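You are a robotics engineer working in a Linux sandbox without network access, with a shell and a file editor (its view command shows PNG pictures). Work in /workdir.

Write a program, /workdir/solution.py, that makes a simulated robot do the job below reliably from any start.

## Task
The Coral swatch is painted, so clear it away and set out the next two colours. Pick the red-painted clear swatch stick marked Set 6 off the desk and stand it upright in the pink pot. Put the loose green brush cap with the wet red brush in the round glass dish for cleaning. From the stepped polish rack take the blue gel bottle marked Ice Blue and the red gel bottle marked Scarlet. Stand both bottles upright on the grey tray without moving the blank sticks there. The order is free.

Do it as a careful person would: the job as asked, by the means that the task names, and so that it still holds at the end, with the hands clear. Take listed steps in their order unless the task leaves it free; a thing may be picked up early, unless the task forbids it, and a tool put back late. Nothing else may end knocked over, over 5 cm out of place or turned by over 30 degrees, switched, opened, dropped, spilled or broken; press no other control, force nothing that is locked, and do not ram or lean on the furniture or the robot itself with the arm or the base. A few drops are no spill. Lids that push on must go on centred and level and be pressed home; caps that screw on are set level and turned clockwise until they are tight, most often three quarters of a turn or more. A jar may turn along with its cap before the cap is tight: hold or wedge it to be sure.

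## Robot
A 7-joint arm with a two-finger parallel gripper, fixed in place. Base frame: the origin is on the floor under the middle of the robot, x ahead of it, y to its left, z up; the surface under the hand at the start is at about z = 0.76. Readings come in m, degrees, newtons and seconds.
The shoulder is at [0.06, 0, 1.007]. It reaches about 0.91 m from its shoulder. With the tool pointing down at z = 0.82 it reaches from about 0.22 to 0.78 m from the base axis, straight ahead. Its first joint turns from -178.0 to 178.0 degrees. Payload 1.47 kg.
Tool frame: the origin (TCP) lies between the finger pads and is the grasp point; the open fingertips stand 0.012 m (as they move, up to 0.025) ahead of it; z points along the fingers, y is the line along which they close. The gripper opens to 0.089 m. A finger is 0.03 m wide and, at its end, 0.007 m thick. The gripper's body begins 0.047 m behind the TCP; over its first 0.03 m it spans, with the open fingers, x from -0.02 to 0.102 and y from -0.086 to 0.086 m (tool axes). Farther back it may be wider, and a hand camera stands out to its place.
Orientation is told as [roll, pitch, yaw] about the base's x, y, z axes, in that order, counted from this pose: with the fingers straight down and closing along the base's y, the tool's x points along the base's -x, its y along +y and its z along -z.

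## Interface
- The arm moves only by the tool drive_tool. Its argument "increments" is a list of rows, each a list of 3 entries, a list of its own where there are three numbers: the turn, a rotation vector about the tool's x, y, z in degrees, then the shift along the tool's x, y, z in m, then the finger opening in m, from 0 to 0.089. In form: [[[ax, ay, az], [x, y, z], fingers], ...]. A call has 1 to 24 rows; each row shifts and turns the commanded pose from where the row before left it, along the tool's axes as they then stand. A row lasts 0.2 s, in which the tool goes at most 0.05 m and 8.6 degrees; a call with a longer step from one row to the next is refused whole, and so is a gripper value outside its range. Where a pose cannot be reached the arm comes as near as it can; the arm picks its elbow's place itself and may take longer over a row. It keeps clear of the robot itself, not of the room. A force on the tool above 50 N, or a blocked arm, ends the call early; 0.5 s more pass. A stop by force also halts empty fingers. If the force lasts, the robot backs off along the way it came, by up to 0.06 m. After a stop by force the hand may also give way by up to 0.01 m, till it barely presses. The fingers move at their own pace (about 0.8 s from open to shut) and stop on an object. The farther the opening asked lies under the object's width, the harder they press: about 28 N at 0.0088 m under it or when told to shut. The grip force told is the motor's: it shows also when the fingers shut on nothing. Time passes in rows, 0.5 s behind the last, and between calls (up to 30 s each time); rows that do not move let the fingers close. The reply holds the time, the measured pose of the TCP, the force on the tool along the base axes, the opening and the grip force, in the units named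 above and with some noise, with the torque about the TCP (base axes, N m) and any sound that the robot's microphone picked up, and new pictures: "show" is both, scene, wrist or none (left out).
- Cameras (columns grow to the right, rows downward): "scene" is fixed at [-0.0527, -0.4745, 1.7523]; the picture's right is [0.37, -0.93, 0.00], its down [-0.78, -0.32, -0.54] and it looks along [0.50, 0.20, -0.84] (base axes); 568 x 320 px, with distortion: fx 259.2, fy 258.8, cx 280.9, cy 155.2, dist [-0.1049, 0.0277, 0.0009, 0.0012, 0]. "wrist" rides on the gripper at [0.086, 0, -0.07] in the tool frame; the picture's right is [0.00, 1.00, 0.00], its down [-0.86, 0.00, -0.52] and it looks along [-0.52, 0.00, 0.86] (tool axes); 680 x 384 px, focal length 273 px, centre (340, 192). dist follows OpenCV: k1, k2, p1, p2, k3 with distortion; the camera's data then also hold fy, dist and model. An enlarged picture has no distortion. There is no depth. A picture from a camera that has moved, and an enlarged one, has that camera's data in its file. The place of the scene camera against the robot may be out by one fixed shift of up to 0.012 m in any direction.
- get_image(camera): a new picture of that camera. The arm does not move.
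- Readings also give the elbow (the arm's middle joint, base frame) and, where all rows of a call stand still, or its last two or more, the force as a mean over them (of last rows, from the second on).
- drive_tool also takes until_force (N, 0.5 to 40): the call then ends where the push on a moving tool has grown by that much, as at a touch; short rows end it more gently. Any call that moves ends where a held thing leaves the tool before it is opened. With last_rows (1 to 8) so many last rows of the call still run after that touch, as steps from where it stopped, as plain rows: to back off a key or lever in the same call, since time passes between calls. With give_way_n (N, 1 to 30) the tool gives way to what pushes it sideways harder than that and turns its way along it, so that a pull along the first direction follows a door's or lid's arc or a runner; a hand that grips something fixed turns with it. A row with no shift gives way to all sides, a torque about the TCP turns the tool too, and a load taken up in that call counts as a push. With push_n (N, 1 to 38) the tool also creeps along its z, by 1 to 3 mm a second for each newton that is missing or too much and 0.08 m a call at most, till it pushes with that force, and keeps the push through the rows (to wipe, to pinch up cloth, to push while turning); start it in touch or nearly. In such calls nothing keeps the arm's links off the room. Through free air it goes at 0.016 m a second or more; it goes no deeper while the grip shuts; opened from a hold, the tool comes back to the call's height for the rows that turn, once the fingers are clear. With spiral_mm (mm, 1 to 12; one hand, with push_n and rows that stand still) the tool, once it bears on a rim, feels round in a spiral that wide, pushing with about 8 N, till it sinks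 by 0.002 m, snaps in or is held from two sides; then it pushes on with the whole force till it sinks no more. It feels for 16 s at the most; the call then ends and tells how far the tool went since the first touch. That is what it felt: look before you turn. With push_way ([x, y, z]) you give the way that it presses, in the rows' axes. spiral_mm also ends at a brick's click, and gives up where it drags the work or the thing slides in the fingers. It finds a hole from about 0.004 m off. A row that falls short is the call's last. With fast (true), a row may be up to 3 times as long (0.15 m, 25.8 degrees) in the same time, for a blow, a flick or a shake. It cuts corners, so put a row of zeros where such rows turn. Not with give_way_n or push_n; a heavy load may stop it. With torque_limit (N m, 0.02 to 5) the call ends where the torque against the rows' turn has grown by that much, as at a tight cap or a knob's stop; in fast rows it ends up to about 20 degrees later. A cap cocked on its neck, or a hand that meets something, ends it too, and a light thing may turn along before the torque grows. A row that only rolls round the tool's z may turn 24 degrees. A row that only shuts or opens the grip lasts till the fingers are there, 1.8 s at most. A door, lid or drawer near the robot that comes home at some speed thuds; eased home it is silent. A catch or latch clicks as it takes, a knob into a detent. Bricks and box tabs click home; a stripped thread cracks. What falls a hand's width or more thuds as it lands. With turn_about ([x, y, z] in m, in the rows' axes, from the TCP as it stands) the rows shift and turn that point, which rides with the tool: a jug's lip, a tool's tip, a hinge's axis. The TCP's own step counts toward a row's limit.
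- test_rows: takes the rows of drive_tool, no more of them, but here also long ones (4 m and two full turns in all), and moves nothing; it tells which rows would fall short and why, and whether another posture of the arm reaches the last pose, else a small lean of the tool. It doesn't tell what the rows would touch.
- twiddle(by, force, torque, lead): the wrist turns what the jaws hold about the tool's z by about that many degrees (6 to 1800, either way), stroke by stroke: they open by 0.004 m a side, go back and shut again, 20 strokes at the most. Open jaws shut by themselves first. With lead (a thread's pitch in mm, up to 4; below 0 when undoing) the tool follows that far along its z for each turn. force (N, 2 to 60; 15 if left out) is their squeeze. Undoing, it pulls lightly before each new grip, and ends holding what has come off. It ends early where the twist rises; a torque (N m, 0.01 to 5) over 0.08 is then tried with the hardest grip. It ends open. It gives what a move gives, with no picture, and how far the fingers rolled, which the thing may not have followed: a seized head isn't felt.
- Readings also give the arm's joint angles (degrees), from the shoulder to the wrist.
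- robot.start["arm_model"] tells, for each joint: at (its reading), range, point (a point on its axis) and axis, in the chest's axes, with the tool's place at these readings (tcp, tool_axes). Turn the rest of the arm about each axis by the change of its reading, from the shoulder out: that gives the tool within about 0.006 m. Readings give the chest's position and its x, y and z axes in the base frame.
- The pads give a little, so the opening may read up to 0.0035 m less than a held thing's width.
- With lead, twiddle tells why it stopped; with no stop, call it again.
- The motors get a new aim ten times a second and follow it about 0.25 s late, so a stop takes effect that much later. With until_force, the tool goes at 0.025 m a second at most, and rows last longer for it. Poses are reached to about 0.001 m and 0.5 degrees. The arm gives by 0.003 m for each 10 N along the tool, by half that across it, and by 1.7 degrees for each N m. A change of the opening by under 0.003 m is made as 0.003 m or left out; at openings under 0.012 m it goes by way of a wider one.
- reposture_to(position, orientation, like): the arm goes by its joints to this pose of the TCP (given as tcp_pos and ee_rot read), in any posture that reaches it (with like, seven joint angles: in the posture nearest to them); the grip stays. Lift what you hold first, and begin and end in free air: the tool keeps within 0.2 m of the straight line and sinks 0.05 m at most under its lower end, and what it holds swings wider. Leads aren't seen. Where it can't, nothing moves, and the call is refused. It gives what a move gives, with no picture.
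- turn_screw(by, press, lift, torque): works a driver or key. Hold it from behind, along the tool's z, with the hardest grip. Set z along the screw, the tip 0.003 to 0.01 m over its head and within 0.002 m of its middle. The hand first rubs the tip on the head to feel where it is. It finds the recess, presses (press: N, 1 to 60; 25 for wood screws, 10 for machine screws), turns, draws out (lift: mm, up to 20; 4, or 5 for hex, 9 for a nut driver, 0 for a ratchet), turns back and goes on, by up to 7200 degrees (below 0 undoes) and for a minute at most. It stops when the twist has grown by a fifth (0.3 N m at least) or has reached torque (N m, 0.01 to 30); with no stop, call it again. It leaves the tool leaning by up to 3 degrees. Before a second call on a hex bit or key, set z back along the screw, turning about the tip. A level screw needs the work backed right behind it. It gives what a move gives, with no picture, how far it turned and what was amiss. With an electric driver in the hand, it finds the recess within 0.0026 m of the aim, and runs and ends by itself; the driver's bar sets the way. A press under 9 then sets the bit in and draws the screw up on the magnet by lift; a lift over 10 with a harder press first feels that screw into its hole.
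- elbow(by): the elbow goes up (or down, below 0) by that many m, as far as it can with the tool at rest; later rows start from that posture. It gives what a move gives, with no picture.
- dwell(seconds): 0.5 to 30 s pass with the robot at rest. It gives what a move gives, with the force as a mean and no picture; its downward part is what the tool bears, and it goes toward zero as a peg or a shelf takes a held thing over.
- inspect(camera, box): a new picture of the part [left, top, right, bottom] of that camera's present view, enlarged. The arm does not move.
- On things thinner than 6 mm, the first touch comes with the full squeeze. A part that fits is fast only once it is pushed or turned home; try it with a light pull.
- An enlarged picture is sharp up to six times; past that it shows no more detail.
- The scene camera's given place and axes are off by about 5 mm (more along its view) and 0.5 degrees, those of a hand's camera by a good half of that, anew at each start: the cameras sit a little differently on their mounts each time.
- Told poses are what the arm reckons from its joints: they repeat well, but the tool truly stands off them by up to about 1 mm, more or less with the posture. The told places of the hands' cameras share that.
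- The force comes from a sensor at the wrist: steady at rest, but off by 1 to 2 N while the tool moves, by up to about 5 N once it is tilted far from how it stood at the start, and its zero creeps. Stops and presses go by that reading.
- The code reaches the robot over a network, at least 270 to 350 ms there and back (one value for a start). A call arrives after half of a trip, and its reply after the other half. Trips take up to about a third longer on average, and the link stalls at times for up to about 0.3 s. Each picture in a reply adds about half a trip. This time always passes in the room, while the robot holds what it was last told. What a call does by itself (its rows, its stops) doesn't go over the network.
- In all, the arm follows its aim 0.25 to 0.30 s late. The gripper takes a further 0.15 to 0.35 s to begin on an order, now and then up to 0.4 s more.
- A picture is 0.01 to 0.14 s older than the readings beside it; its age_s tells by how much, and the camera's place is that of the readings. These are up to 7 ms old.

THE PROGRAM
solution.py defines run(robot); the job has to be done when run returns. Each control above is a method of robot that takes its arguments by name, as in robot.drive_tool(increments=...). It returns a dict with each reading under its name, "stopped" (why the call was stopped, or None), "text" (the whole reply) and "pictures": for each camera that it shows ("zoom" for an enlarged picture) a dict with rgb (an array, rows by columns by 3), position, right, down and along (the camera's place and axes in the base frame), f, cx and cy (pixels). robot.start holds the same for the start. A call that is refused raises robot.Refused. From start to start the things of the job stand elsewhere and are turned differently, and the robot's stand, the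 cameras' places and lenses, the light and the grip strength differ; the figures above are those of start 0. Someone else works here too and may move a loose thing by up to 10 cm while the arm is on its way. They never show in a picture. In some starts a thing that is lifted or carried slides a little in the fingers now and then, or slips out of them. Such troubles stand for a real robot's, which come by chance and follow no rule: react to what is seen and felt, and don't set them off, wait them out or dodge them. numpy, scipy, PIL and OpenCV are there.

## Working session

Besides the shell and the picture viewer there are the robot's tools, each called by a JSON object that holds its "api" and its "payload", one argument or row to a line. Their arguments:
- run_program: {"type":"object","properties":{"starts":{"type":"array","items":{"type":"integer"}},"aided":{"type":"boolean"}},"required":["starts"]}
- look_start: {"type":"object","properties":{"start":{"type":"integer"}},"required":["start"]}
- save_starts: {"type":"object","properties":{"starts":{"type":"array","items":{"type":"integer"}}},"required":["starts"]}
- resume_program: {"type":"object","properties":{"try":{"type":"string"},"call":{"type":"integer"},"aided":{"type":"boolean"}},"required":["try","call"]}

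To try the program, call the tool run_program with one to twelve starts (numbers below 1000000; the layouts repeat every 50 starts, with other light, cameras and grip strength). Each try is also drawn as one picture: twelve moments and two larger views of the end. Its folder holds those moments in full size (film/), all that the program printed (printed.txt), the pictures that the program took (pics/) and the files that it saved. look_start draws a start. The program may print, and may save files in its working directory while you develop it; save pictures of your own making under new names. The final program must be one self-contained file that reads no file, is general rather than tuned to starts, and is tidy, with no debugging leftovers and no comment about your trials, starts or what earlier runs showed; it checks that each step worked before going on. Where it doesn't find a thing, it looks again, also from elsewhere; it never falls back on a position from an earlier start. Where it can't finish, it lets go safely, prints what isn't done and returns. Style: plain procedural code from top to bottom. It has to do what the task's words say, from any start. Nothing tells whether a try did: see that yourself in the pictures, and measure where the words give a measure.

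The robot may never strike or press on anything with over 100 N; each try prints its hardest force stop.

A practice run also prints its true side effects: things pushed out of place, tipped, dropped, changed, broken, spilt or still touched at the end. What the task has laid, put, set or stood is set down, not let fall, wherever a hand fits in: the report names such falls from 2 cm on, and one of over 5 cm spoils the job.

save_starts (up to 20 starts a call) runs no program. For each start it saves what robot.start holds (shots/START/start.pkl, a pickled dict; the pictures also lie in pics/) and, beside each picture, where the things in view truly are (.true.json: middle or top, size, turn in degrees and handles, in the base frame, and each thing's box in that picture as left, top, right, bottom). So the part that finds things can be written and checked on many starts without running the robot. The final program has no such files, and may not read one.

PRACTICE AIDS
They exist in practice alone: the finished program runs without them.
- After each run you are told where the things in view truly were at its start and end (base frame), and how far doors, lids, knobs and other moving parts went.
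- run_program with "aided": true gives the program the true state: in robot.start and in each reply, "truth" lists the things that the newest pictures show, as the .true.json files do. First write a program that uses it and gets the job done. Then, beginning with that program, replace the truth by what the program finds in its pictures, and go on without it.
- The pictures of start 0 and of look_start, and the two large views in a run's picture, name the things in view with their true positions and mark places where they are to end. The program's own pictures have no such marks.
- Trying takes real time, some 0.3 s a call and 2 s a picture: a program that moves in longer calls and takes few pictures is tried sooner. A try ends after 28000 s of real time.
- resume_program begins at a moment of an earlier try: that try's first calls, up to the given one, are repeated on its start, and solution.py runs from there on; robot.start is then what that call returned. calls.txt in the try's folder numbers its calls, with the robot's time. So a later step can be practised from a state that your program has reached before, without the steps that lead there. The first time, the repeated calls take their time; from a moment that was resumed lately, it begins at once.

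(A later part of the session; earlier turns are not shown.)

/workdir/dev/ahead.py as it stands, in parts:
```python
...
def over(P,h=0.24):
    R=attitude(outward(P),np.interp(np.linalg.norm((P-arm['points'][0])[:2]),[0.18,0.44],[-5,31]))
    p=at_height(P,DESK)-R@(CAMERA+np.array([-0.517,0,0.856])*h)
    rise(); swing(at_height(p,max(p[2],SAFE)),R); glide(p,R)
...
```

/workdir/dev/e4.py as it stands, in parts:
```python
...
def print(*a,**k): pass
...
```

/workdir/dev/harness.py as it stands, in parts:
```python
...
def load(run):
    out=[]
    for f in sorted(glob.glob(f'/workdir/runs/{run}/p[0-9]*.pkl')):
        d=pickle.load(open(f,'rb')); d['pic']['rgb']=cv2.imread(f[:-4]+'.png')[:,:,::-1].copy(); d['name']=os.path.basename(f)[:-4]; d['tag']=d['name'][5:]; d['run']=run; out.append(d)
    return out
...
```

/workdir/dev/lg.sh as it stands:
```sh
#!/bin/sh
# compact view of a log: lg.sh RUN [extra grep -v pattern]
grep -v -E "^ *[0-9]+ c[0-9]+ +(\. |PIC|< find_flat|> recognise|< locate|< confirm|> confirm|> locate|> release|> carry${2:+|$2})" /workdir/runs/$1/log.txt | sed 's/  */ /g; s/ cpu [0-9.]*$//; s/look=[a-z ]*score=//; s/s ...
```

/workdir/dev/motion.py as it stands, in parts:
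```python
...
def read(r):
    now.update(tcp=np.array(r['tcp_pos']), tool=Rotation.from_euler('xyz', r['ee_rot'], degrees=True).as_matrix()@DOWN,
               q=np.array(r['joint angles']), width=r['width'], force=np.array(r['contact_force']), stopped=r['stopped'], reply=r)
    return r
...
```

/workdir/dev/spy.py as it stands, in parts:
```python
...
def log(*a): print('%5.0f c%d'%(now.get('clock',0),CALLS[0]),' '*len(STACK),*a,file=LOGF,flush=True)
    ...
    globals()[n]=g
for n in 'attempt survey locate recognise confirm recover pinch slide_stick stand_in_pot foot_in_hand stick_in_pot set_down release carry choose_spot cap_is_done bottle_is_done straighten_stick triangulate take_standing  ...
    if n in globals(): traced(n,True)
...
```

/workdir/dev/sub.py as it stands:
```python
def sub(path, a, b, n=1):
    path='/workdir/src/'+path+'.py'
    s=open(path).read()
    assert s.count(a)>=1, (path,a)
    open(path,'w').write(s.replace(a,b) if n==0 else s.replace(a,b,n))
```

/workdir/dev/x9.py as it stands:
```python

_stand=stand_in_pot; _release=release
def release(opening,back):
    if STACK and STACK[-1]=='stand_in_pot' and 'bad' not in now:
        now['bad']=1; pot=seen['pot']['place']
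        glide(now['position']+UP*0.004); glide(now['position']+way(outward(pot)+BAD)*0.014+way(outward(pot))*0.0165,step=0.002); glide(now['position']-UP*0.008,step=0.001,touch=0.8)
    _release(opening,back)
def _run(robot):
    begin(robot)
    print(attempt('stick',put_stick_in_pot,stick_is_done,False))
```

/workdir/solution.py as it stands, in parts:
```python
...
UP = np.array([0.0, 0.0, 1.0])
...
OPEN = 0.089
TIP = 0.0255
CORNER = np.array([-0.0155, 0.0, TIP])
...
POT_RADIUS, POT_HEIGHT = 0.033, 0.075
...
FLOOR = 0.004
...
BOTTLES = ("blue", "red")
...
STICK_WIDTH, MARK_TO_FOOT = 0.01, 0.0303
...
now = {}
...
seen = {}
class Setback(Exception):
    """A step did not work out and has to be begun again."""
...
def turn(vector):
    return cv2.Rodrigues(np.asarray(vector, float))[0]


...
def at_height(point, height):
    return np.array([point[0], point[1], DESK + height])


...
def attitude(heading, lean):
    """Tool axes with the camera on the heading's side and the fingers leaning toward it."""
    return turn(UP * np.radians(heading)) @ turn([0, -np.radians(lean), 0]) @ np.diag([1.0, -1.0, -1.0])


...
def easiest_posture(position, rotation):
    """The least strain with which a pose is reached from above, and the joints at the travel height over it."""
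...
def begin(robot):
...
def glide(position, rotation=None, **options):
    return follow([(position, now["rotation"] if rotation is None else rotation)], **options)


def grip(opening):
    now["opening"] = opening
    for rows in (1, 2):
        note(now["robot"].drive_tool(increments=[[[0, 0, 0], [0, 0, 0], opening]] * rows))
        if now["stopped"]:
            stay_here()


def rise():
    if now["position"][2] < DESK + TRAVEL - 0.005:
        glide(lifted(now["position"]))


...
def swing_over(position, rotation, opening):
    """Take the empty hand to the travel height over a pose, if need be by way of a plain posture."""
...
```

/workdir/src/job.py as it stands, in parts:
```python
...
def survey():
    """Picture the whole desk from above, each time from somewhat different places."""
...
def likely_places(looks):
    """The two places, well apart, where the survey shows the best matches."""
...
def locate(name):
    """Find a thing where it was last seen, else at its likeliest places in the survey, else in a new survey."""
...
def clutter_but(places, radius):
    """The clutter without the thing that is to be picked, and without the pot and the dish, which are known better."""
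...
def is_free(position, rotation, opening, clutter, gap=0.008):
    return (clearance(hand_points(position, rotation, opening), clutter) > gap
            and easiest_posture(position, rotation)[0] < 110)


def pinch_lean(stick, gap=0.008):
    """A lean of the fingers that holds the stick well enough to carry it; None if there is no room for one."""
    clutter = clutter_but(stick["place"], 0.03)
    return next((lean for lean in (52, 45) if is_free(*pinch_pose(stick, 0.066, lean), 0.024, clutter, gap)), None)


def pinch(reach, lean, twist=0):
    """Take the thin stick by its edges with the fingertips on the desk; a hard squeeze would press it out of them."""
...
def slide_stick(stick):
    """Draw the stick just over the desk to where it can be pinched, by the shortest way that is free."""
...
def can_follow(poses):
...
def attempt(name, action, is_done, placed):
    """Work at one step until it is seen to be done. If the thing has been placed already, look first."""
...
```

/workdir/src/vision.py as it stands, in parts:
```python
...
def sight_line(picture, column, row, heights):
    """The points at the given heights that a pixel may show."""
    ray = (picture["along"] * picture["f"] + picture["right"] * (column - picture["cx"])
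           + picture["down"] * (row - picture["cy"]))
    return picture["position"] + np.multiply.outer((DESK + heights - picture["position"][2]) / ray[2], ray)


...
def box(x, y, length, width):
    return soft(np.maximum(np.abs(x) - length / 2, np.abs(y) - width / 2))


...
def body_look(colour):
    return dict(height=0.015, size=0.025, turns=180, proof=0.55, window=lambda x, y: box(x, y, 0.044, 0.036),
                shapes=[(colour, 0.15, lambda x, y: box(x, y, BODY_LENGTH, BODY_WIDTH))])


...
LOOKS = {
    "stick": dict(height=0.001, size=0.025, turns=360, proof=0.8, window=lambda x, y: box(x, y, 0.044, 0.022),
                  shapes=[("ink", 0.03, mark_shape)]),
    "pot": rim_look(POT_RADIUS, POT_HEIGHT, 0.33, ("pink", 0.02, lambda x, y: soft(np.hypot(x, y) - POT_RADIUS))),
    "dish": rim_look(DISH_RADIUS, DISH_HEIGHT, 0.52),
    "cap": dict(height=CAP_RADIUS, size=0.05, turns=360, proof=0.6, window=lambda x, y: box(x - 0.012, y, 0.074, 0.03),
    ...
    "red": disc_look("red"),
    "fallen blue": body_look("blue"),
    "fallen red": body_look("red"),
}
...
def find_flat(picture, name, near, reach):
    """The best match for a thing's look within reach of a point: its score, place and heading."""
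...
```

```bash
cd /workdir; dev/lg.sh 048_start18 | head -50; grep -A32 "> pinch" runs/048_start18/log.txt | grep -v find_flat | cut -c1-190 | head -50
```

```text
 0 c0 > attempt stick fn fn False
 0 c0 > survey
 48 c35 < recognise = {0.7767 [0.3688 0.0837 0.835 ] h0} TRUE [0.368, 0.083, 0.798] yaw 132.0 tilt 0
 55 c40 < recognise = {0.8933 [ 0.3985 -0.5412 0.791 ] h0} TRUE [0.398, -0.541, 0.775] yaw 39.0 tilt 0
 70 c46 < recognise = {0.9586 [ 0.2893 -0.262 0.761 ] h154.6} TRUE [0.308, -0.27, 0.762] yaw -25.0 tilt 0
 70 c46 > pinch 0.066 52
 85 c54 < recognise = {0.9067 [ 0.2892 -0.2595 0.761 ] h154.4} TRUE [0.308, -0.27, 0.762] yaw -25.0 tilt 0
 126 c84 ! pinch the fingers shut on nothing
 126 c84 > recover stick
 128 c85 > set_down 0.0576 1.5
 133 c87 < set_down = True
 149 c98 < recognise = {0.7755 [0.3685 0.0838 0.835 ] h0} TRUE [0.368, 0.083, 0.798] yaw 132.0 tilt 0
 156 c102 < recognise = None
 162 c107 < recognise = None
 175 c112 < recognise = None
 182 c117 < recognise = None
 190 c123 < recognise = None
 197 c129 < recognise = None
 197 c129 > survey
 255 c166 < recognise = None
 265 c173 < recognise = None
 271 c179 < recognise = None
 279 c184 < recognise = None
 279 c184 ! locate the swatch stick is nowhere to be seen
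 279 c184 > recover stick
 285 c188 < attempt = False
 285 c188 END {'shift': array([-0.0002, -0.0011, -0.0025]), 'gain': array([0.9949, 0.9954, 1.0098], dtype=float32)}
   70 c46   > pinch 0.066 52
   74 c47    . drive 2 [ 0.2899 -0.2629  0.9807] q [  4. -55. -44. 151. -46.  63.  36.] F [0.4, -0.1, -0.3] w 0.0889 0.1  
   78 c48    . repos 0 [ 0.3309 -0.2821  0.9798] q [  1.  40. -56.  84.   5. 118. 144.] F [0.1, 0.2, -0.1] w 0.0889 0.0  
   79 c49    . drive 1 [ 0.3309 -0.2821  0.9798] q [  1.  40. -56.  84.   5. 118. 144.] F [0.0, 0.1, -0.2] w 0.0889 0.0  
   82 c50    . drive 1 [ 0.3309 -0.2821  0.9798] q [  1.  40. -56.  84.   5. 118. 144.] F [0.2, 0.2, -0.1] w 0.0246 0.0  
   83 c51    . drive 2 [ 0.3309 -0.2821  0.9798] q [  1.  40. -56.  84.   5. 118. 144.] F [0.2, 0.3, -0.1] w 0.0246 0.0  
   85 c52    . drive 5 [ 0.3316 -0.2819  0.8176] q [ -1.  52. -49.  93.  14. 100. 147.] F [0.5, -0.4, 0.3] w 0.0246 0.1  
   85 c52    > confirm stick 0.008
   85 c52     > recognise stick [ 0.2893 -0.262   0.761 ] 0.12 0.85
   85 c53      PIC p016_pinch_confirm_rec
   85 c54      PIC p017_pinch_confirm_rec_z
   85 c54     < recognise = {look=stick score=0.9067 place=[ 0.2892 -0.2595  0.761 ] heading=154.4} TRUE [0.308, -0.27, 0.762] yaw -25.0 tilt 0 cpu 0.7
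   85 c54    < confirm = {look=stick score=0.9067 place=[ 0.2892 -0.2595  0.761 ] heading=154.4}  cpu 0.7
   88 c55    . drive 6 [ 0.3312 -0.2793  0.7945] q [ -2.  54. -48.  94.  15.  97. 147.] F [0.3, 0.0, 0.1] w 0.0246 0.0  
   90 c56    . drive 8 [ 0.3313 -0.2793  0.7876] q [ -2.  54. -48.  94.  16.  97. 147.] F [0.3, 0.4, 0.5] w 0.0246 0.1 stopped in row 6: the force on the tool changed by as much a 
   92 c57    . drive 1 [ 0.3313 -0.2793  0.7876] q [ -2.  54. -48.  94.  16.  97. 147.] F [0.0, 0.8, 2.6] w 0.0242 0.1  
   94 c58    . drive 1 [ 0.3318 -0.2796  0.7876] q [ -2.  54. -48.  94.  16.  96. 147.] F [1.1, 0.9, 5.6] w 0.0105 8.7  
   96 c59    . drive 2 [ 0.3318 -0.2794  0.7876] q [ -2.  54. -48.  94.  16.  97. 147.] F [0.8, 1.5, 1.9] w 0.0097 0.0 stopped in row 2: the held thing left the tool; the commande 
   97 c60    . drive 1 [ 0.3313 -0.2795  0.7884] q [ -2.  54. -48.  94.  16.  96. 147.] F [0.7, 0.2, 0.1] w 0.0101 0.0  
   98 c61    . drive 1 [ 0.3314 -0.2798  0.7875] q [ -2.  54. -48.  94.  16.  97. 147.] F [-0.1, 1.1, 5.5] w 0.0101 0.1  
  100 c62    . drive 1 [ 0.3314 -0.2798  0.7875] q [ -2.  54. -48.  94.  16.  97. 147.] F [-0.2, 1.4, 5.5] w 0.0101 0.1  
  101 c63    . drive 2 [ 0.3314 -0.2798  0.7875] q [ -2.  54. -48.  94.  16.  97. 147.] F [-0.3, 1.6, 5.7] w 0.0101 0.0  
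  102 c64    . drive 1 [ 0.3315 -0.2797  0.7885] q [ -2.  54. -48.  94.  16.  97. 147.] F [0.3, 0.4, 0.3] w 0.0101 0.1  
  103 c65    . drive 1 [ 0.3311 -0.2796  0.7876] q [ -2.  54. -48.  94.  16.  97. 147.] F [-0.3, 1.7, 6.2] w 0.0101 0.0  
  104 c66    . drive 1 [ 0.3311 -0.2796  0.7876] q [ -2.  54. -48.  94.  16.  97. 147.] F [-0.5, 1.8, 6.4] w 0.0101 0.1  
  105 c67    . drive 2 [ 0.3311 -0.2796  0.7876] q [ -2.  54. -48.  94.  16.  97. 147.] F [-0.3, 1.9, 6.5] w 0.0101 0.0  
  106 c68    . drive 1 [ 0.3312 -0.28    0.7887] q [ -2.  54. -48.  94.  16.  97. 147.] F [0.3, 0.2, 0.1] w 0.0101 0.1  
  108 c69    . drive 1 [ 0.3313 -0.28    0.7878] q [ -2.  54. -48.  94.  16.  97. 147.] F [-0.3, 1.7, 5.4] w 0.0101 0.0  
  109 c70    . drive 1 [ 0.3313 -0.28    0.7878] q [ -2.  54. -48.  94.  16.  97. 147.] F [-0.3, 1.7, 5.7] w 0.0101 0.0  
  110 c71    . drive 2 [ 0.3313 -0.28    0.7878] q [ -2.  54. -48.  94.  16.  97. 147.] F [-0.3, 1.6, 5.6] w 0.0101 0.2  
  111 c72    . drive 1 [ 0.3316 -0.28    0.7886] q [ -2.  54. -48.  94.  16.  97. 147.] F [0.2, 0.4, 0.0] w 0.0101 0.0  
```

```bash
cd /workdir; dev/lg.sh 048_start17 | head -44
```

```text
 0 c0 > attempt stick fn fn False
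 0 c0 > survey
 49 c35 < recognise = {0.6833 [0.2438 0.0196 0.835 ] h0} TRUE [0.243, 0.02, 0.798] yaw 22.0 tilt 0
 54 c40 < recognise = {0.7919 [ 0.3019 -0.2379 0.791 ] h0} TRUE [0.301, -0.237, 0.775] yaw 73.0 tilt 0
 69 c46 < recognise = {0.9568 [ 0.3936 -0.1582 0.761 ] h347.8} TRUE [0.373, -0.153, 0.762] yaw 168.0 tilt 0
 69 c46 > slide_stick {0.9568 [ 0.3936 -0.1582 0.761 ] h347.8}
 69 c46 > pinch 0.045 25 0
 81 c54 < recognise = None
 85 c57 < recognise = None
 85 c57 ! confirm the swatch stick is no longer in sight
 85 c57 ! pinch the swatch stick is no longer in sight
 85 c57 ! slide_stick the swatch stick is no longer in sight
 85 c57 > recover stick
 100 c68 < recognise = {0.6842 [0.2436 0.0196 0.835 ] h0} TRUE [0.243, 0.02, 0.798] yaw 22.0 tilt 0
 105 c73 < recognise = {0.9606 [ 0.3488 -0.0869 0.761 ] h-7} TRUE [0.328, -0.084, 0.762] yaw 173.0 tilt 0
 105 c73 > slide_stick {0.9606 [ 0.3488 -0.0869 0.761 ] h-7}
 105 c73 > pinch 0.045 25 180
 121 c81 < recognise = {0.9577 [ 0.3476 -0.0872 0.761 ] h352.9} TRUE [0.328, -0.084, 0.762] yaw 173.0 tilt 0
 139 c91 < pinch = [ 0.33 -0.0851 0.7886]
 163 c105 < recognise = {0.9071 [ 0.3402 -0.071 0.761 ] h51.4} TRUE [0.327, -0.086, 0.762] yaw -129.0 tilt 0
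 163 c105 > pinch 0.066 52
 178 c115 < recognise = {0.8755 [ 0.3403 -0.0692 0.761 ] h50.9} TRUE [0.327, -0.086, 0.762] yaw -129.0 tilt 0
 191 c121 < pinch = [ 0.311 -0.1054 0.7872]
 194 c123 INHAND swatch stick [-4. 1. 35.] tilt 0 w 0.0104
 194 c123 > foot_in_hand pic
 194 c123 < foot_in_hand = [0.0271 0.0007 0.0772]
 194 c123 > stand_in_pot [0.0271 0.0007 0.0772] 38
 221 c130 INHAND swatch stick [-4. -1. 35.] tilt 85 w 0.0104
 221 c131 < recognise = {0.6557 [0.2443 0.02 0.835 ] h0} TRUE [0.243, 0.02, 0.798] yaw 22.0 tilt 0
 221 c131 > foot_in_hand pic
 221 c131 < foot_in_hand = [ 0.0263 -0.0014 0.0762]
 243 c140 > stick_in_pot
 250 c147 < recognise = {0.7103 [0.245 0.0225 0.835 ] h0} TRUE [0.244, 0.022, 0.798] yaw 23.0 tilt 0
 250 c148 < find_stick_in_pot pic [0.245 0.0225 0.835 ] = {0.8856 h137.2 lean=33.34 foot=[0.2549 0.0007 0.764 ] up=[-0.4033 0.3734 0.8354]} TRUE [0.234, 0.021, 0.807] yaw
 250 c148 < stick_in_pot = {0.8856 h137.2 lean=33.34 foot=[0.2549 0.0007 0.764 ] up=[-0.4033 0.3734 0.8354]}
 258 c154 < recognise = {0.6862 [0.2447 0.0221 0.835 ] h0} TRUE [0.244, 0.022, 0.798] yaw 23.0 tilt 0
 258 c154 > stick_in_pot
 262 c159 < recognise = {0.7076 [0.2448 0.0224 0.835 ] h0} TRUE [0.244, 0.022, 0.798] yaw 23.0 tilt 0
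 262 c160 < find_stick_in_pot pic [0.2448 0.0224 0.835 ] = {0.8808 h136.6 lean=33.51 foot=[0.2547 0.0005 0.764 ] up=[-0.4013 0.3792 0.8338]} TRUE [0.234, 0.021, 0.807] ya
 262 c160 < stick_in_pot = {0.8808 h136.6 lean=33.51 foot=[0.2547 0.0005 0.764 ] up=[-0.4013 0.3792 0.8338]}
 262 c160 > straighten_stick {0.8808 h136.6 lean=33.51 foot=[0.2547 0.0005 0.764 ] up=[-0.4013 0.3792 0.8338]}
 262 c160 ! straighten_stick a place is out of reach
 262 c160 > recover stick
 274 c168 < recognise = {0.6835 [0.2447 0.0222 0.835 ] h0} TRUE [0.244, 0.022, 0.798] yaw 23.0 tilt 0
```

View /workdir/runs/048_start18/film.png

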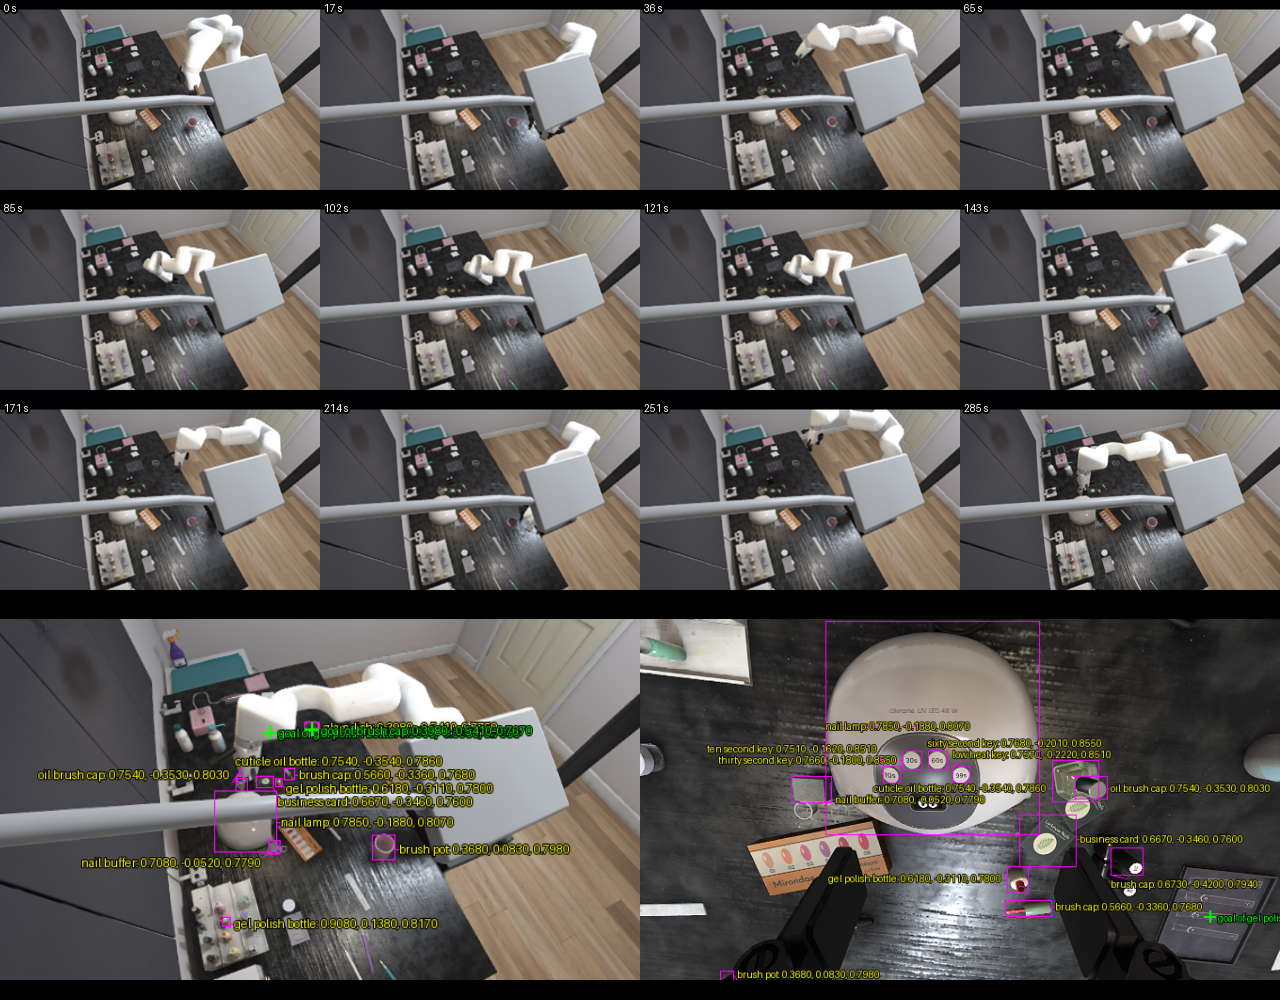

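```bash
cd /workdir/runs/048_start18; ls p0*.png | sed -n 15,30p; grep -E " c(7[3-9]|8[0-9]|9[0-2]) " log.txt | cut -c1-170; python - <<'E'
import pickle,glob
for f in sorted(glob.glob('p0*.pkl'))[14:]:
    d=pickle.load(open(f,'rb'))
    print(f,[ (t.get('centre'),t.get('yaw'),t.get('tilt'),t.get('box')) for t in d['truth'] or [] if t['name']=='swatch stick'])
E
```

```text
p014_stick_locate_rec.png
p015_stick_locate_rec_z.png
p016_pinch_confirm_rec.png
p017_pinch_confirm_rec_z.png
p018_stick_locate_rec.png
p019_stick_locate_rec_z.png
p020_stick_locate_rec.png
p021_stick_locate_rec.png
p022_stick_locate_rec.png
p023_stick_locate_rec.png
p024_stick_locate_rec.png
p025_stick_locate_rec_z.png
p026_stick_locate_rec.png
p027_stick_locate_rec_z.png
p028_stick_locate_survey.png
p029_stick_locate_survey.png
  112 c73    . drive 1 [ 0.3313 -0.2801  0.7875] q [ -2.  54. -48.  94.  16.  97. 147.] F [-0.2, 1.3, 5.5] w 0.0101 0.0  
  114 c74    . drive 1 [ 0.3311 -0.2805  0.7874] q [ -2.  55. -48.  94.  16.  97. 147.] F [-0.5, 0.1, 5.5] w 0.009 0.0  
  115 c75    . drive 2 [ 0.3311 -0.2805  0.7874] q [ -2.  55. -48.  94.  16.  97. 147.] F [-0.3, 0.3, 5.6] w 0.009 0.0  
  116 c76    . drive 1 [ 0.3315 -0.2801  0.7888] q [ -2.  54. -48.  94.  16.  97. 147.] F [0.3, 0.2, 0.1] w 0.0094 0.2  
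  117 c77    . drive 1 [ 0.3312 -0.2802  0.7875] q [ -2.  55. -48.  94.  16.  97. 147.] F [-0.2, 1.7, 5.9] w 0.0094 0.0  
  118 c78    . drive 1 [ 0.3312 -0.2802  0.7875] q [ -2.  55. -47.  94.  16.  97. 147.] F [-0.3, 1.6, 5.8] w 0.0094 0.0  
  120 c79    . drive 2 [ 0.3312 -0.2802  0.7875] q [ -2.  55. -47.  94.  16.  97. 147.] F [-0.2, 1.5, 5.7] w 0.0094 0.0  
  121 c80    . drive 1 [ 0.3313 -0.2801  0.7888] q [ -2.  54. -48.  94.  16.  97. 147.] F [0.4, 0.1, 0.0] w 0.0094 0.1  
  122 c81    . drive 1 [ 0.3312 -0.2802  0.7875] q [ -2.  55. -48.  94.  16.  97. 147.] F [-0.2, 1.6, 5.6] w 0.0094 0.0  
  124 c82    . drive 1 [ 0.3315 -0.2806  0.7875] q [ -2.  54. -48.  94.  16.  96. 147.] F [-0.2, 0.2, 5.2] w 0.0074 0.1  
  125 c83    . drive 2 [ 0.3315 -0.2805  0.7875] q [ -2.  54. -48.  94.  16.  97. 147.] F [-0.3, 0.1, 5.4] w 0.0074 0.0  
  126 c84    . drive 1 [ 0.3306 -0.279   0.7888] q [ -2.  54. -48.  94.  16.  96. 147.] F [0.3, 0.1, -0.1] w 0.0082 0.1  
  126 c84   ! pinch the fingers shut on nothing
  126 c84   > recover stick
  128 c85    . drive 4 [ 0.331  -0.2797  0.8173] q [ -1.  51. -49.  94.  14.  99. 147.] F [0.0, 0.1, -0.1] w 0.0082 0.1  
  128 c85    > set_down 0.0576 1.5
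  132 c86     . drive 24 [ 0.3311 -0.2799  0.7876] q [ -2.  54. -48.  94.  16.  96. 147.] F [0.1, 0.4, 0.7] w 0.0082 0.2 stopped in row 17: the force on the tool changed 
  133 c87     . drive 5 [ 0.3311 -0.2799  0.7876] q [ -2.  54. -48.  94.  16.  96. 147.] F [0.5, 0.2, 0.4] w 0.0082 0.1 stopped in row 3: the force on the tool changed by
  133 c87    < set_down = True  cpu 0.0
  133 c87    > release 0.0202 [0.   0.   0.03]
  135 c88     . drive 1 [ 0.3311 -0.28    0.7878] q [ -2.  54. -48.  94.  16.  96. 147.] F [0.2, 0.1, 0.7] w 0.0195 0.0  
  136 c89     . drive 2 [ 0.3311 -0.28    0.7878] q [ -2.  54. -48.  94.  16.  96. 147.] F [0.3, 0.2, 0.8] w 0.0195 0.0  
  138 c90     . drive 4 [ 0.3315 -0.2794  0.8175] q [ -1.  51. -49.  94.  14.  99. 147.] F [0.2, 0.2, 0.1] w 0.0199 0.0  
  140 c91     . drive 5 [ 0.332  -0.2792  0.9805] q [  2.  39. -56.  85.   5. 118. 145.] F [0.5, 0.3, -0.1] w 0.0199 0.1  
  140 c91   > locate pot
  143 c92    . repos 0 [0.3802 0.0866 1.0036] q [ 15. -41.   0. 150.   0.  57.  -0.] F [0.5, 0.1, -0.2] w 0.0199 0.1  
p014_stick_locate_rec.pkl [([0.308, -0.27, 0.762], -25.0, 0, None)]
p015_stick_locate_rec_z.pkl [([0.308, -0.27, 0.762], -25.0, 0, None)]
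p016_pinch_confirm_rec.pkl [([0.308, -0.27, 0.762], -25.0, 0, None)]
p017_pinch_confirm_rec_z.pkl [([0.308, -0.27, 0.762], -25.0, 0, None)]
p018_stick_locate_rec.pkl [([0.308, -0.268, 0.765], -26.0, 90, None)]
p019_stick_locate_rec_z.pkl [([0.308, -0.268, 0.765], -26.0, 90, None)]
p020_stick_locate_rec.pkl [([0.308, -0.268, 0.765], -26.0, 90, None)]
p021_stick_locate_rec.pkl [([0.308, -0.268, 0.765], -26.0, 90, None)]
p022_stick_locate_rec.pkl [([0.308, -0.268, 0.765], -26.0, 90, None)]
p023_stick_locate_rec.pkl [([0.308, -0.268, 0.765], -26.0, 90, None)]
p024_stick_locate_rec.pkl [([0.718, -0.143, 0.772], 19.0, 0, None)]
p025_stick_locate_rec_z.pkl [([0.718, -0.143, 0.772], 19.0, 0, None)]
p026_stick_locate_rec.pkl []
p027_stick_locate_rec_z.pkl []
p028_stick_locate_survey.pkl [([0.308, -0.268, 0.765], -26.0, 90, None)]
p029_stick_locate_survey.pkl [([0.308, -0.268, 0.765], -26.0, 90, None)]
p030_stick_locate_survey.pkl [([0.308, -0.268, 0.765], -26.0, 90, None)]
p031_stick_locate_survey.pkl [([0.308, -0.268, 0.765], -26.0, 90, None)]
p032_stick_locate_survey.pkl []
p033_stick_locate_survey.pkl []
p034_stick_locate_survey.pkl []
p035_stick_locate_survey.pkl [([0.308, -0.268, 0.765], -26.0, 90, None)]
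p036_stick_locate_survey.pkl [([0.308, -0.268, 0.765], -26.0, 90, None), ([0.555, -0.597, 0.765], 86.0, 0, None), ([0.582, -0.595, 0.765], 91.0, 0, None), ([0.609, -0.597, 0.765], 88.0, 0, None)]
p037_stick_locate_survey.pkl [([0.308, -0.268, 0.765], -26.0, 90, None), ([0.555, -0.597, 0.765], 86.0, 0, None)]
p038_stick_locate_rec.pkl [([0.308, -0.268, 0.765], -26.0, 90, None)]
p039_stick_locate_rec.pkl [([0.308, -0.268, 0.765], -26.0, 90, None)]
p040_stick_locate_rec.pkl []
p041_stick_locate_rec_z.pkl []
p042_stick_locate_rec.pkl []
```

```bash
cd /workdir; cat > /tmp/crop.py <<'E'
import pickle,cv2,numpy as np,sys
sys.path.insert(0,'/workdir')
d='/workdir/runs/048_start18/'
out=[]
for n in ['p014_stick_locate_rec','p020_stick_locate_rec','p021_stick_locate_rec','p022_stick_locate_rec','p038_stick_locate_rec','p028_stick_locate_survey']:
    P=pickle.load(open(d+n+'.pkl','rb'))['pic']; im=cv2.imread(d+n+'.png')
    o=np.array([.308,-.268,.765])-P['position']; s=P['f']/(o@P['along']); u,v=int(P['cx']+s*(o@P['right'])),int(P['cy']+s*(o@P['down']))
    im=cv2.copyMakeBorder(im,100,100,100,100,0)
    out.append(cv2.resize(im[v+30:v+170,u+30:u+170],None,fx=3,fy=3,interpolation=cv2.INTER_CUBIC))
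cv2.imwrite('/tmp/edge.png',np.vstack([np.hstack(out[:3]),np.hstack(out[3:])]))
t=pickle.load(open(d+'p014_stick_locate_rec.pkl','rb'))['truth']; print([x for x in t if x['name']=='swatch stick'])
E
python /tmp/crop.py
```

```text
[{'name': 'swatch stick', 'centre': [0.308, -0.27, 0.762], 'size': [0.1, 0.01, 0.003], 'yaw': -25.0, 'tilt': 0, 'foot_top_z': [0.76, 0.763]}]
```

View /tmp/edge.png

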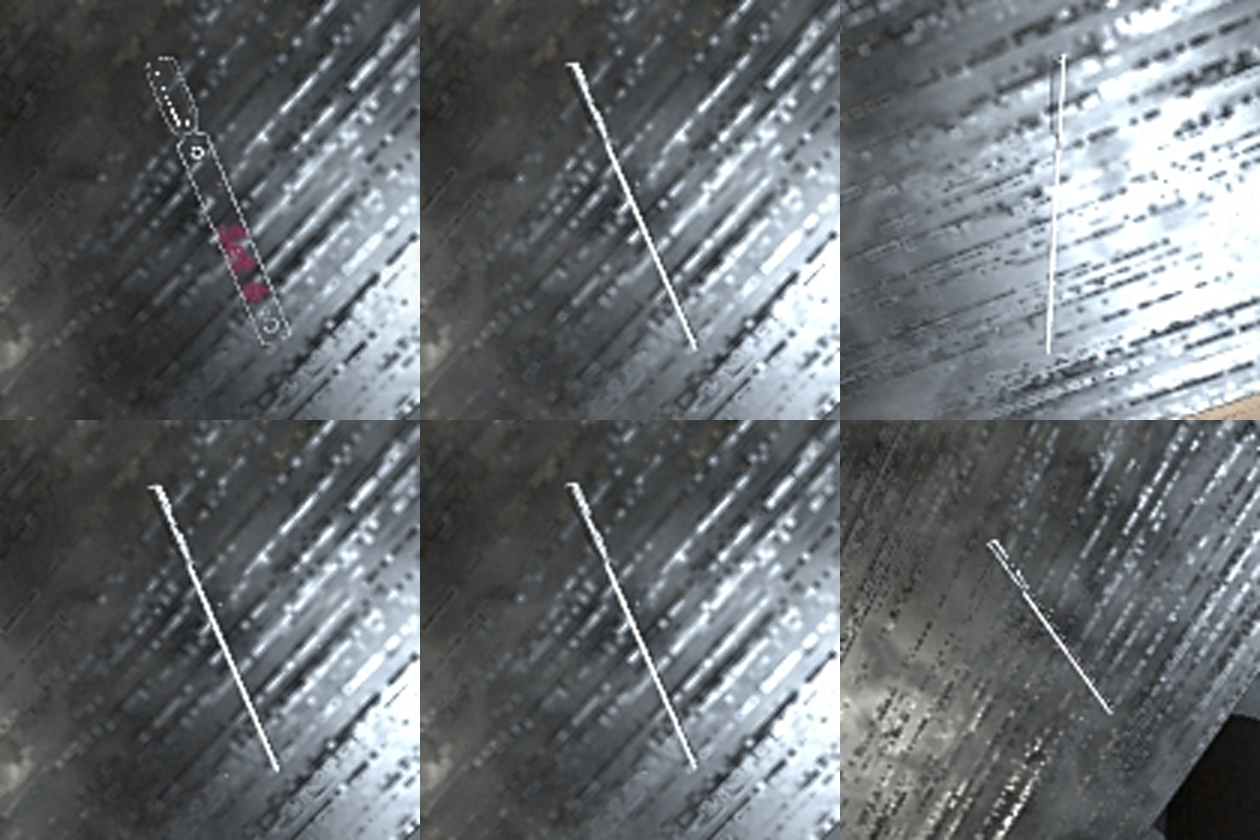

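```bash
cd /workdir; cat > dev/pin.py <<'E'
import re,sys,glob,numpy as np
for d in sorted(glob.glob('/workdir/runs/'+sys.argv[1])):
    try: L=open(d+'/log.txt').read().split('\n')
    except: continue
    on=False
    for l in L:
        if '> pinch' in l: on=True; out=[l.split('> pinch')[1].strip()]
        elif on and ('< pinch' in l or '! pinch' in l):
            on=False
            if len(out)>1: print(d.split('/')[-1],' | '.join(out),'FAIL' if '!' in l else '')
        elif on:
            m=re.search(r'drive 2 .* F \[([^\]]*)\] w ([\d.]+) ([\d.]+) ?(.*)',l)
            if m and float(m.group(2))<0.0125: out.append('%.1f/%s%s'%(float(m.group(2))*1000,m.group(3),' POP' if 'left' in m.group(4) else ''))
E
python dev/pin.py '0[2-4]*' | tail -60
```

```text
021_start51 0.066 52 | 10.4/18.2 
022_start52 0.066 52 | 10.4/17.4 
022_start52 0.066 52 | 10.4/14.7 
022_start52 0.066 52 | 10.4/15.8 
022_start52 0.066 45 | 10.4/17.3 
026_start52 0.066 52 | 10.4/7.4 | 10.4/7.9 | 10.4/0.9 | 10.4/0.7 
027_start53 0.066 52 | 12.4/0.1 | 10.4/2.4 
027_start54 0.066 45 | 10.4/4.2 
027_start56 0.066 52 | 10.4/0.7 
027_start57 0.066 45 | 10.4/3.3 
027_start58 0.045 25 0 | 10.5/0.0 | 9.9/0.1 | 9.9/1.0 
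027_start58 0.066 52 | 10.5/3.8 
027_start59 0.066 52 | 10.7/1.1 | 10.4/0.3 | 10.4/0.5 | 10.4/0.2 
027_start60 0.066 52 | 10.5/0.2 
027_start62 0.066 52 | 10.4/2.5 
028_start10 0.066 52 | 10.8/1.4 | 10.4/0.5 | 10.4/0.4 
028_start10 0.066 52 | 10.4/0.8 POP | 10.4/1.0 
032_start50 0.045 25 0 | 9.9/0.3 | 9.9/0.7 | 9.9/0.1 | 9.9/0.1 | 9.6/16.8 | 9.6/17.0 | 9.6/16.8 | 9.9/2.8 
032_start50 0.066 45 | 10.6/2.0 
032_start54 0.066 45 | 10.4/3.6 
032_start55 0.045 25 180 | 10.0/6.6 
032_start55 0.066 52 | 10.4/2.0 POP 
032_start56 0.066 52 | 10.4/1.6 
032_start63 0.066 52 | 10.4/0.3 | 10.4/0.2 | 10.4/2.6 POP 
032_start64 0.066 52 | 10.4/2.4 
032_start65 0.045 25 0 | 10.5/1.4 | 10.1/0.5 | 10.1/0.2 | 10.1/0.1 | 9.2/14.5 | 9.2/15.1 | 9.7/15.7 | 10.1/1.5 
032_start65 0.066 52 | 10.5/0.9 | 10.5/0.2 | 10.5/3.0 POP 
034_start61 0.066 52 | 10.5/2.8 
036_start61 0.066 52 | 10.5/1.7 
037_start10 0.066 52 | 10.8/1.6 
037_start113 0.066 52 | 10.5/1.7 
037_start52 0.066 52 | 10.4/5.5 | 10.4/5.8 | 10.8/0.5 | 10.4/0.1 | 10.4/0.0 | 10.4/0.0 FAIL
037_start52 0.066 52 | 10.4/0.3 
037_start64 0.066 45 | 9.9/8.4 | 10.4/0.0 | 10.4/2.1 
037_start65 0.066 45 | 10.5/7.9 | 10.5/0.3 | 9.7/0.1 POP | 9.7/0.1 | 9.7/0.0 | 10.1/0.1 | 8.8/0.2 | 8.4/0.1 
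037_start65 0.066 52 | 10.5/2.3 
042_start65 0.066 45 | 9.2/1.1 | 9.2/0.7 | 9.2/0.9 | 9.2/0.3 | 9.2/0.4 | 9.2/0.1 | 9.2/0.3 | 9.2/0.4 
042_start65 0.066 52 | 10.5/17.9 | 10.5/18.0 | 10.5/0.8 
047_start16 0.066 52 | 10.4/4.4 
048_start17 0.045 25 180 | 10.0/8.8 | 10.0/0.9 
048_start17 0.066 52 | 10.4/1.1 
048_start18 0.066 52 | 9.7/0.0 POP | 10.1/0.0 | 10.1/0.0 | 10.1/0.2 | 9.0/0.0 | 9.4/0.0 | 7.4/0.0 FAIL
```

```bash
cd /workdir
sed -i 's/"fallen blue"/"tipped blue"/; s/"fallen red"/"tipped red"/' src/vision.py
python - <<'E'
import sys; sys.path.insert(0,'dev')
from sub import sub
sub('vision','''    "tipped blue": body_look("blue"),''','''    "tipped stick": dict(height=STICK_WIDTH, size=0.06, turns=180, proof=0.7, window=lambda x, y: box(x, y, 0.118, 0.008),
                         shapes=[("ridge", 0.02, lambda x, y: box(x, y, STICK_LENGTH, 0.0018))]),
    "tipped blue": body_look("blue"),''')
sub('head','STICK_WIDTH, MARK_TO_FOOT = 0.01, 0.0303','STICK_LENGTH, STICK_WIDTH, MARK_TO_FOOT = 0.1, 0.01, 0.0303')
sub('job','''0.055 if "fallen" in name else look["size"] + 0.012)''','''max(look["size"] + 0.012, 0.055 if "tipped" in name else 0))''')
sub('job','''def likely_places(looks):
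    """The two places, well apart, where the survey shows the best matches."""
    guesses = [find_flat(picture, look, sight_line(picture, picture["cx"], 150, LOOKS[look]["height"]), 0.34)
               for look in looks for picture in now["overview"]]
    places = []
    for guess in sorted(guesses, key=lambda found: -found["score"] / LOOKS[found["look"]]["proof"]):''','''def likely_places(look):
    """The two places, well apart, where the survey shows the best matches."""
    guesses = [find_flat(picture, look, sight_line(picture, picture["cx"], 150, LOOKS[look]["height"]), 0.34)
               for picture in now["overview"]]
    places = []
    for guess in sorted(guesses, key=lambda found: -found["score"]):''')
sub('job','''    looks = [name] + (["fallen " + name] if name in BOTTLES and name in now["handled"] else [])''','''    looks = [name] + (["tipped " + name] if "tipped " + name in LOOKS and name in now["handled"] else [])''')
sub('job','''for place in likely_places(looks)):''','''for look in looks for place in likely_places(look)):''')
sub('job','''now["position"], "fallen " + name, [], []''','''now["position"], "tipped " + name, [], []''')
sub('job','''    now.update(origin=(touched, rotation), lost=False)
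''','''    now.update(origin=(touched, rotation), lost=False)
    now["handled"].add("stick")
''')
sub('job','''    touched = pinch(0.066, lean)
    now["handled"].add("stick")
''','''    touched = pinch(0.066, lean)
''')
sub('job','''def foot_in_hand(picture):''','''def lay_flat(stick):
    """Stroke across a stick that stands on its long edge with one fingertip, so that it falls over."""
    clutter = clutter_but(stick["place"], 0.04)
    for lean, twist, side in itertools.product((0, 25, -25), (0, 180), (1, -1)):
        rotation = attitude(stick["heading"] + twist, lean)
        position = at_height(stick["place"], 0.006) - rotation @ (CORNER * [np.sign(lean), 1, 1])
        stroke = rotation[:, 1] * side * 0.02
        if is_free(position + stroke / 2, rotation, 0.044, clutter, 0.002):
            break
    else:
        raise Setback("there is no room to lay it flat")
    swing_over(position, rotation, 0.024)
    glide(position + UP * 0.03, rotation)
    if glide(position, step=0.004, touch=2) or glide(position + stroke, step=0.003, touch=2):
        raise Setback("the fingers met something")
    rise()


def foot_in_hand(picture):''')
sub('job','''    stick = locate("stick")
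    if not pinch_lean(stick):
        slide_stick(stick)
        stick = locate("stick")
    lean = pinch_lean(stick)
    if not lean:
        raise Setback("there is no room to take it")
    touched = pinch(0.066, lean)
''','''    for _ in range(4):
        stick = locate("stick")
        if stick["look"] != "stick":
            lay_flat(stick)
        elif lean := pinch_lean(stick):
            break
        else:
            slide_stick(stick)
    else:
        raise Setback("it does not come to lie where it can be taken")
    touched = pinch(0.066, lean)
''')
sub('job','''    position = at_height(foot + stick["up"] * (POT_HEIGHT + 0.008 - FLOOR) / stick["up"][2], POT_HEIGHT + 0.002 + TIP)
    righting = turn(np.cross(toward, UP) * np.radians(stick["lean"] - 5))
    goal = at_height(seen["pot"]["place"], FLOOR + 0.004) + toward * 0.0165 + righting @ (position - foot)
    rotation = min((attitude(stick["heading"] + twist, 0) for twist in (180, 0)),
                   key=lambda option: easiest_posture(goal, righting @ option)[0])
    swing_over(position, rotation, 0.024)
''','''    nail = foot + stick["up"] * (POT_HEIGHT + 0.008 - FLOOR) / stick["up"][2]
    righting = turn(np.cross(toward, UP) * np.radians(stick["lean"] - 5))
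    for lean, twist in itertools.product((0, 15, -15, 30, -30), (180, 0)):
        rotation = attitude(stick["heading"] + twist, lean)
        position = at_height(nail - rotation @ (CORNER * [np.sign(lean) / 2, 1, 1]),
                             POT_HEIGHT + 0.002 - (rotation @ (CORNER * [np.sign(lean), 1, 1]))[2])
        goal = at_height(seen["pot"]["place"], FLOOR + 0.004) + toward * 0.0165 + righting @ (position - foot)
        if can_follow([(position, rotation), (goal, righting @ rotation)]):
            break
    else:
        raise Setback("it leans where the hand cannot take it")
    swing_over(position, rotation, 0.024)
''')
E
grep -n "0.05 - MARK" src/job.py | wc -l; sed -i "s/straighten_stick triangulate/straighten_stick lay_flat triangulate/" dev/spy.py
cat > dev/x10.py <<'E'

def _run(robot):
    begin(robot); grip(OPEN); survey()
    now['handled'].add('stick')
    if AT: seen['stick']=dict(look='stick',place=np.array(AT),heading=0)
    print(attempt('stick',put_stick_in_pot,stick_is_done,False))
E
dev/build.sh; cat dev/x10.py >> solution.py; echo "AT=None" >> solution.py; python --version
```

```text
2
1357 solution.py
Python 3.13.15
```

{"api": "resume_program", "payload": {
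  "try": "048_start18",
  "call": 91,
  "aided": true
}}

```text
start 18: the program ran to its end; ended at 585 s after 334 calls; force stops 0; side effects: none; picture: runs/049_start18/film.png
truly, at the start (base frame, m): swatch stick middle [0.308, -0.27, 0.762], turned -25.0 degrees; brush pot middle [0.368, 0.083, 0.798], turned 132.0 degrees; gel polish bottle middle [0.84, 0.179, 0.785], turned -121.0 degrees; swatch tray top [0.58, -0.595, 0.763], turned -90.0 degrees; gel polish bottle middle [0.908, 0.138, 0.817], turned -106.0 degrees; brush cap middle [0.566, -0.336, 0.768], turned 16.0 degrees; glass dish middle [0.398, -0.541, 0.775], turned 39.0 degrees; marker pen middle [0.501, -0.061, 0.766], turned 17.0 degrees; marker cap middle [0.517, -0.112, 0.766], turned 17.0 degrees; gel polish box lid middle [0.614, -0.058, 0.779], turned to -0.0 degrees (shut 0.0, open 150.0); emery board middle [0.5, 0.18, 0.762], turned -82.0 degrees; gel polish box middle [0.616, -0.057, 0.769], turned -72.0 degrees
truly, at the end (base frame, m): brush pot middle [0.368, 0.083, 0.798], turned 132.0 degrees; gel polish bottle middle [0.84, 0.179, 0.785], turned -121.0 degrees; swatch tray top [0.58, -0.595, 0.763], turned -90.0 degrees; gel polish bottle middle [0.908, 0.138, 0.817], turned -106.0 degrees; brush cap middle [0.566, -0.336, 0.768], turned 16.0 degrees; glass dish middle [0.398, -0.541, 0.775], turned 39.0 degrees; brush cap middle [0.912, 0.096, 0.831], turned -98.0 degrees; brush cap middle [0.908, 0.138, 0.831], turned -106.0 degrees; brush cap middle [0.968, 0.098, 0.863], turned -73.0 degrees; brush cap middle [0.838, 0.095, 0.799], turned -86.0 degrees; brush cap middle [0.972, 0.138, 0.863], turned -74.0 degrees; brush cap middle [0.851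, 0.141, 0.799], turned -59.0 degrees; brush cap middle [0.911, 0.182, 0.831], turned -83.0 degrees; gel polish bottle middle [0.912, 0.096, 0.817], turned -98.0 degrees; brush cap middle [0.952, 0.186, 0.863], turned -79.0 degrees; gel polish bottle middle [0.968, 0.098, 0.849], turned -73.0 degrees
truly, parts that move: gel polish box lid turns from 0 (shut) to 150 (open) degrees: -0 at the start, -0 to -0 on the way, -0 at the end; ten second key slides from 0 (shut) to 2 (open) mm: -0 at the start, -0 to -0 on the way, -0 at the end; thirty second key slides from 0 (shut) to 2 (open) mm: -0 at the start, -0 to -0 on the way, -0 at the end; nail tip case lid turns from 0 (shut) to 115 (open) degrees: -0 at the start, -0 to -0 on the way, -0 at the end; sixty second key slides from 0 (shut) to 2 (open) mm: -0 at the start, -0 to -0 on the way, -0 at the end; low heat key slides from 0 (shut) to 2 (open) mm: -0 at the start, -0 to -0 on the way, -0 at the end; cleanser pump slides from 0 (shut) to 12 (open) mm: -0 at the start, -0 to -0 on the way, -0 at the end
Setback with the swatch stick: there is no room to lay it flat.
Setback with the swatch stick: there is no room to lay it flat.
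Setback with the swatch stick: there is no room to lay it flat.
Setback with the swatch stick: there is no room to lay it flat.
Setback with the swatch stick: there is no room to lay it flat.
Setback with the swatch stick: there is no room to lay it flat.
Setback with the swatch stick: there is no room to lay it flat.
Setback with the swatch stick: there is no room to lay it flat.
False
t 585.3 pics 132 cpu 64
```

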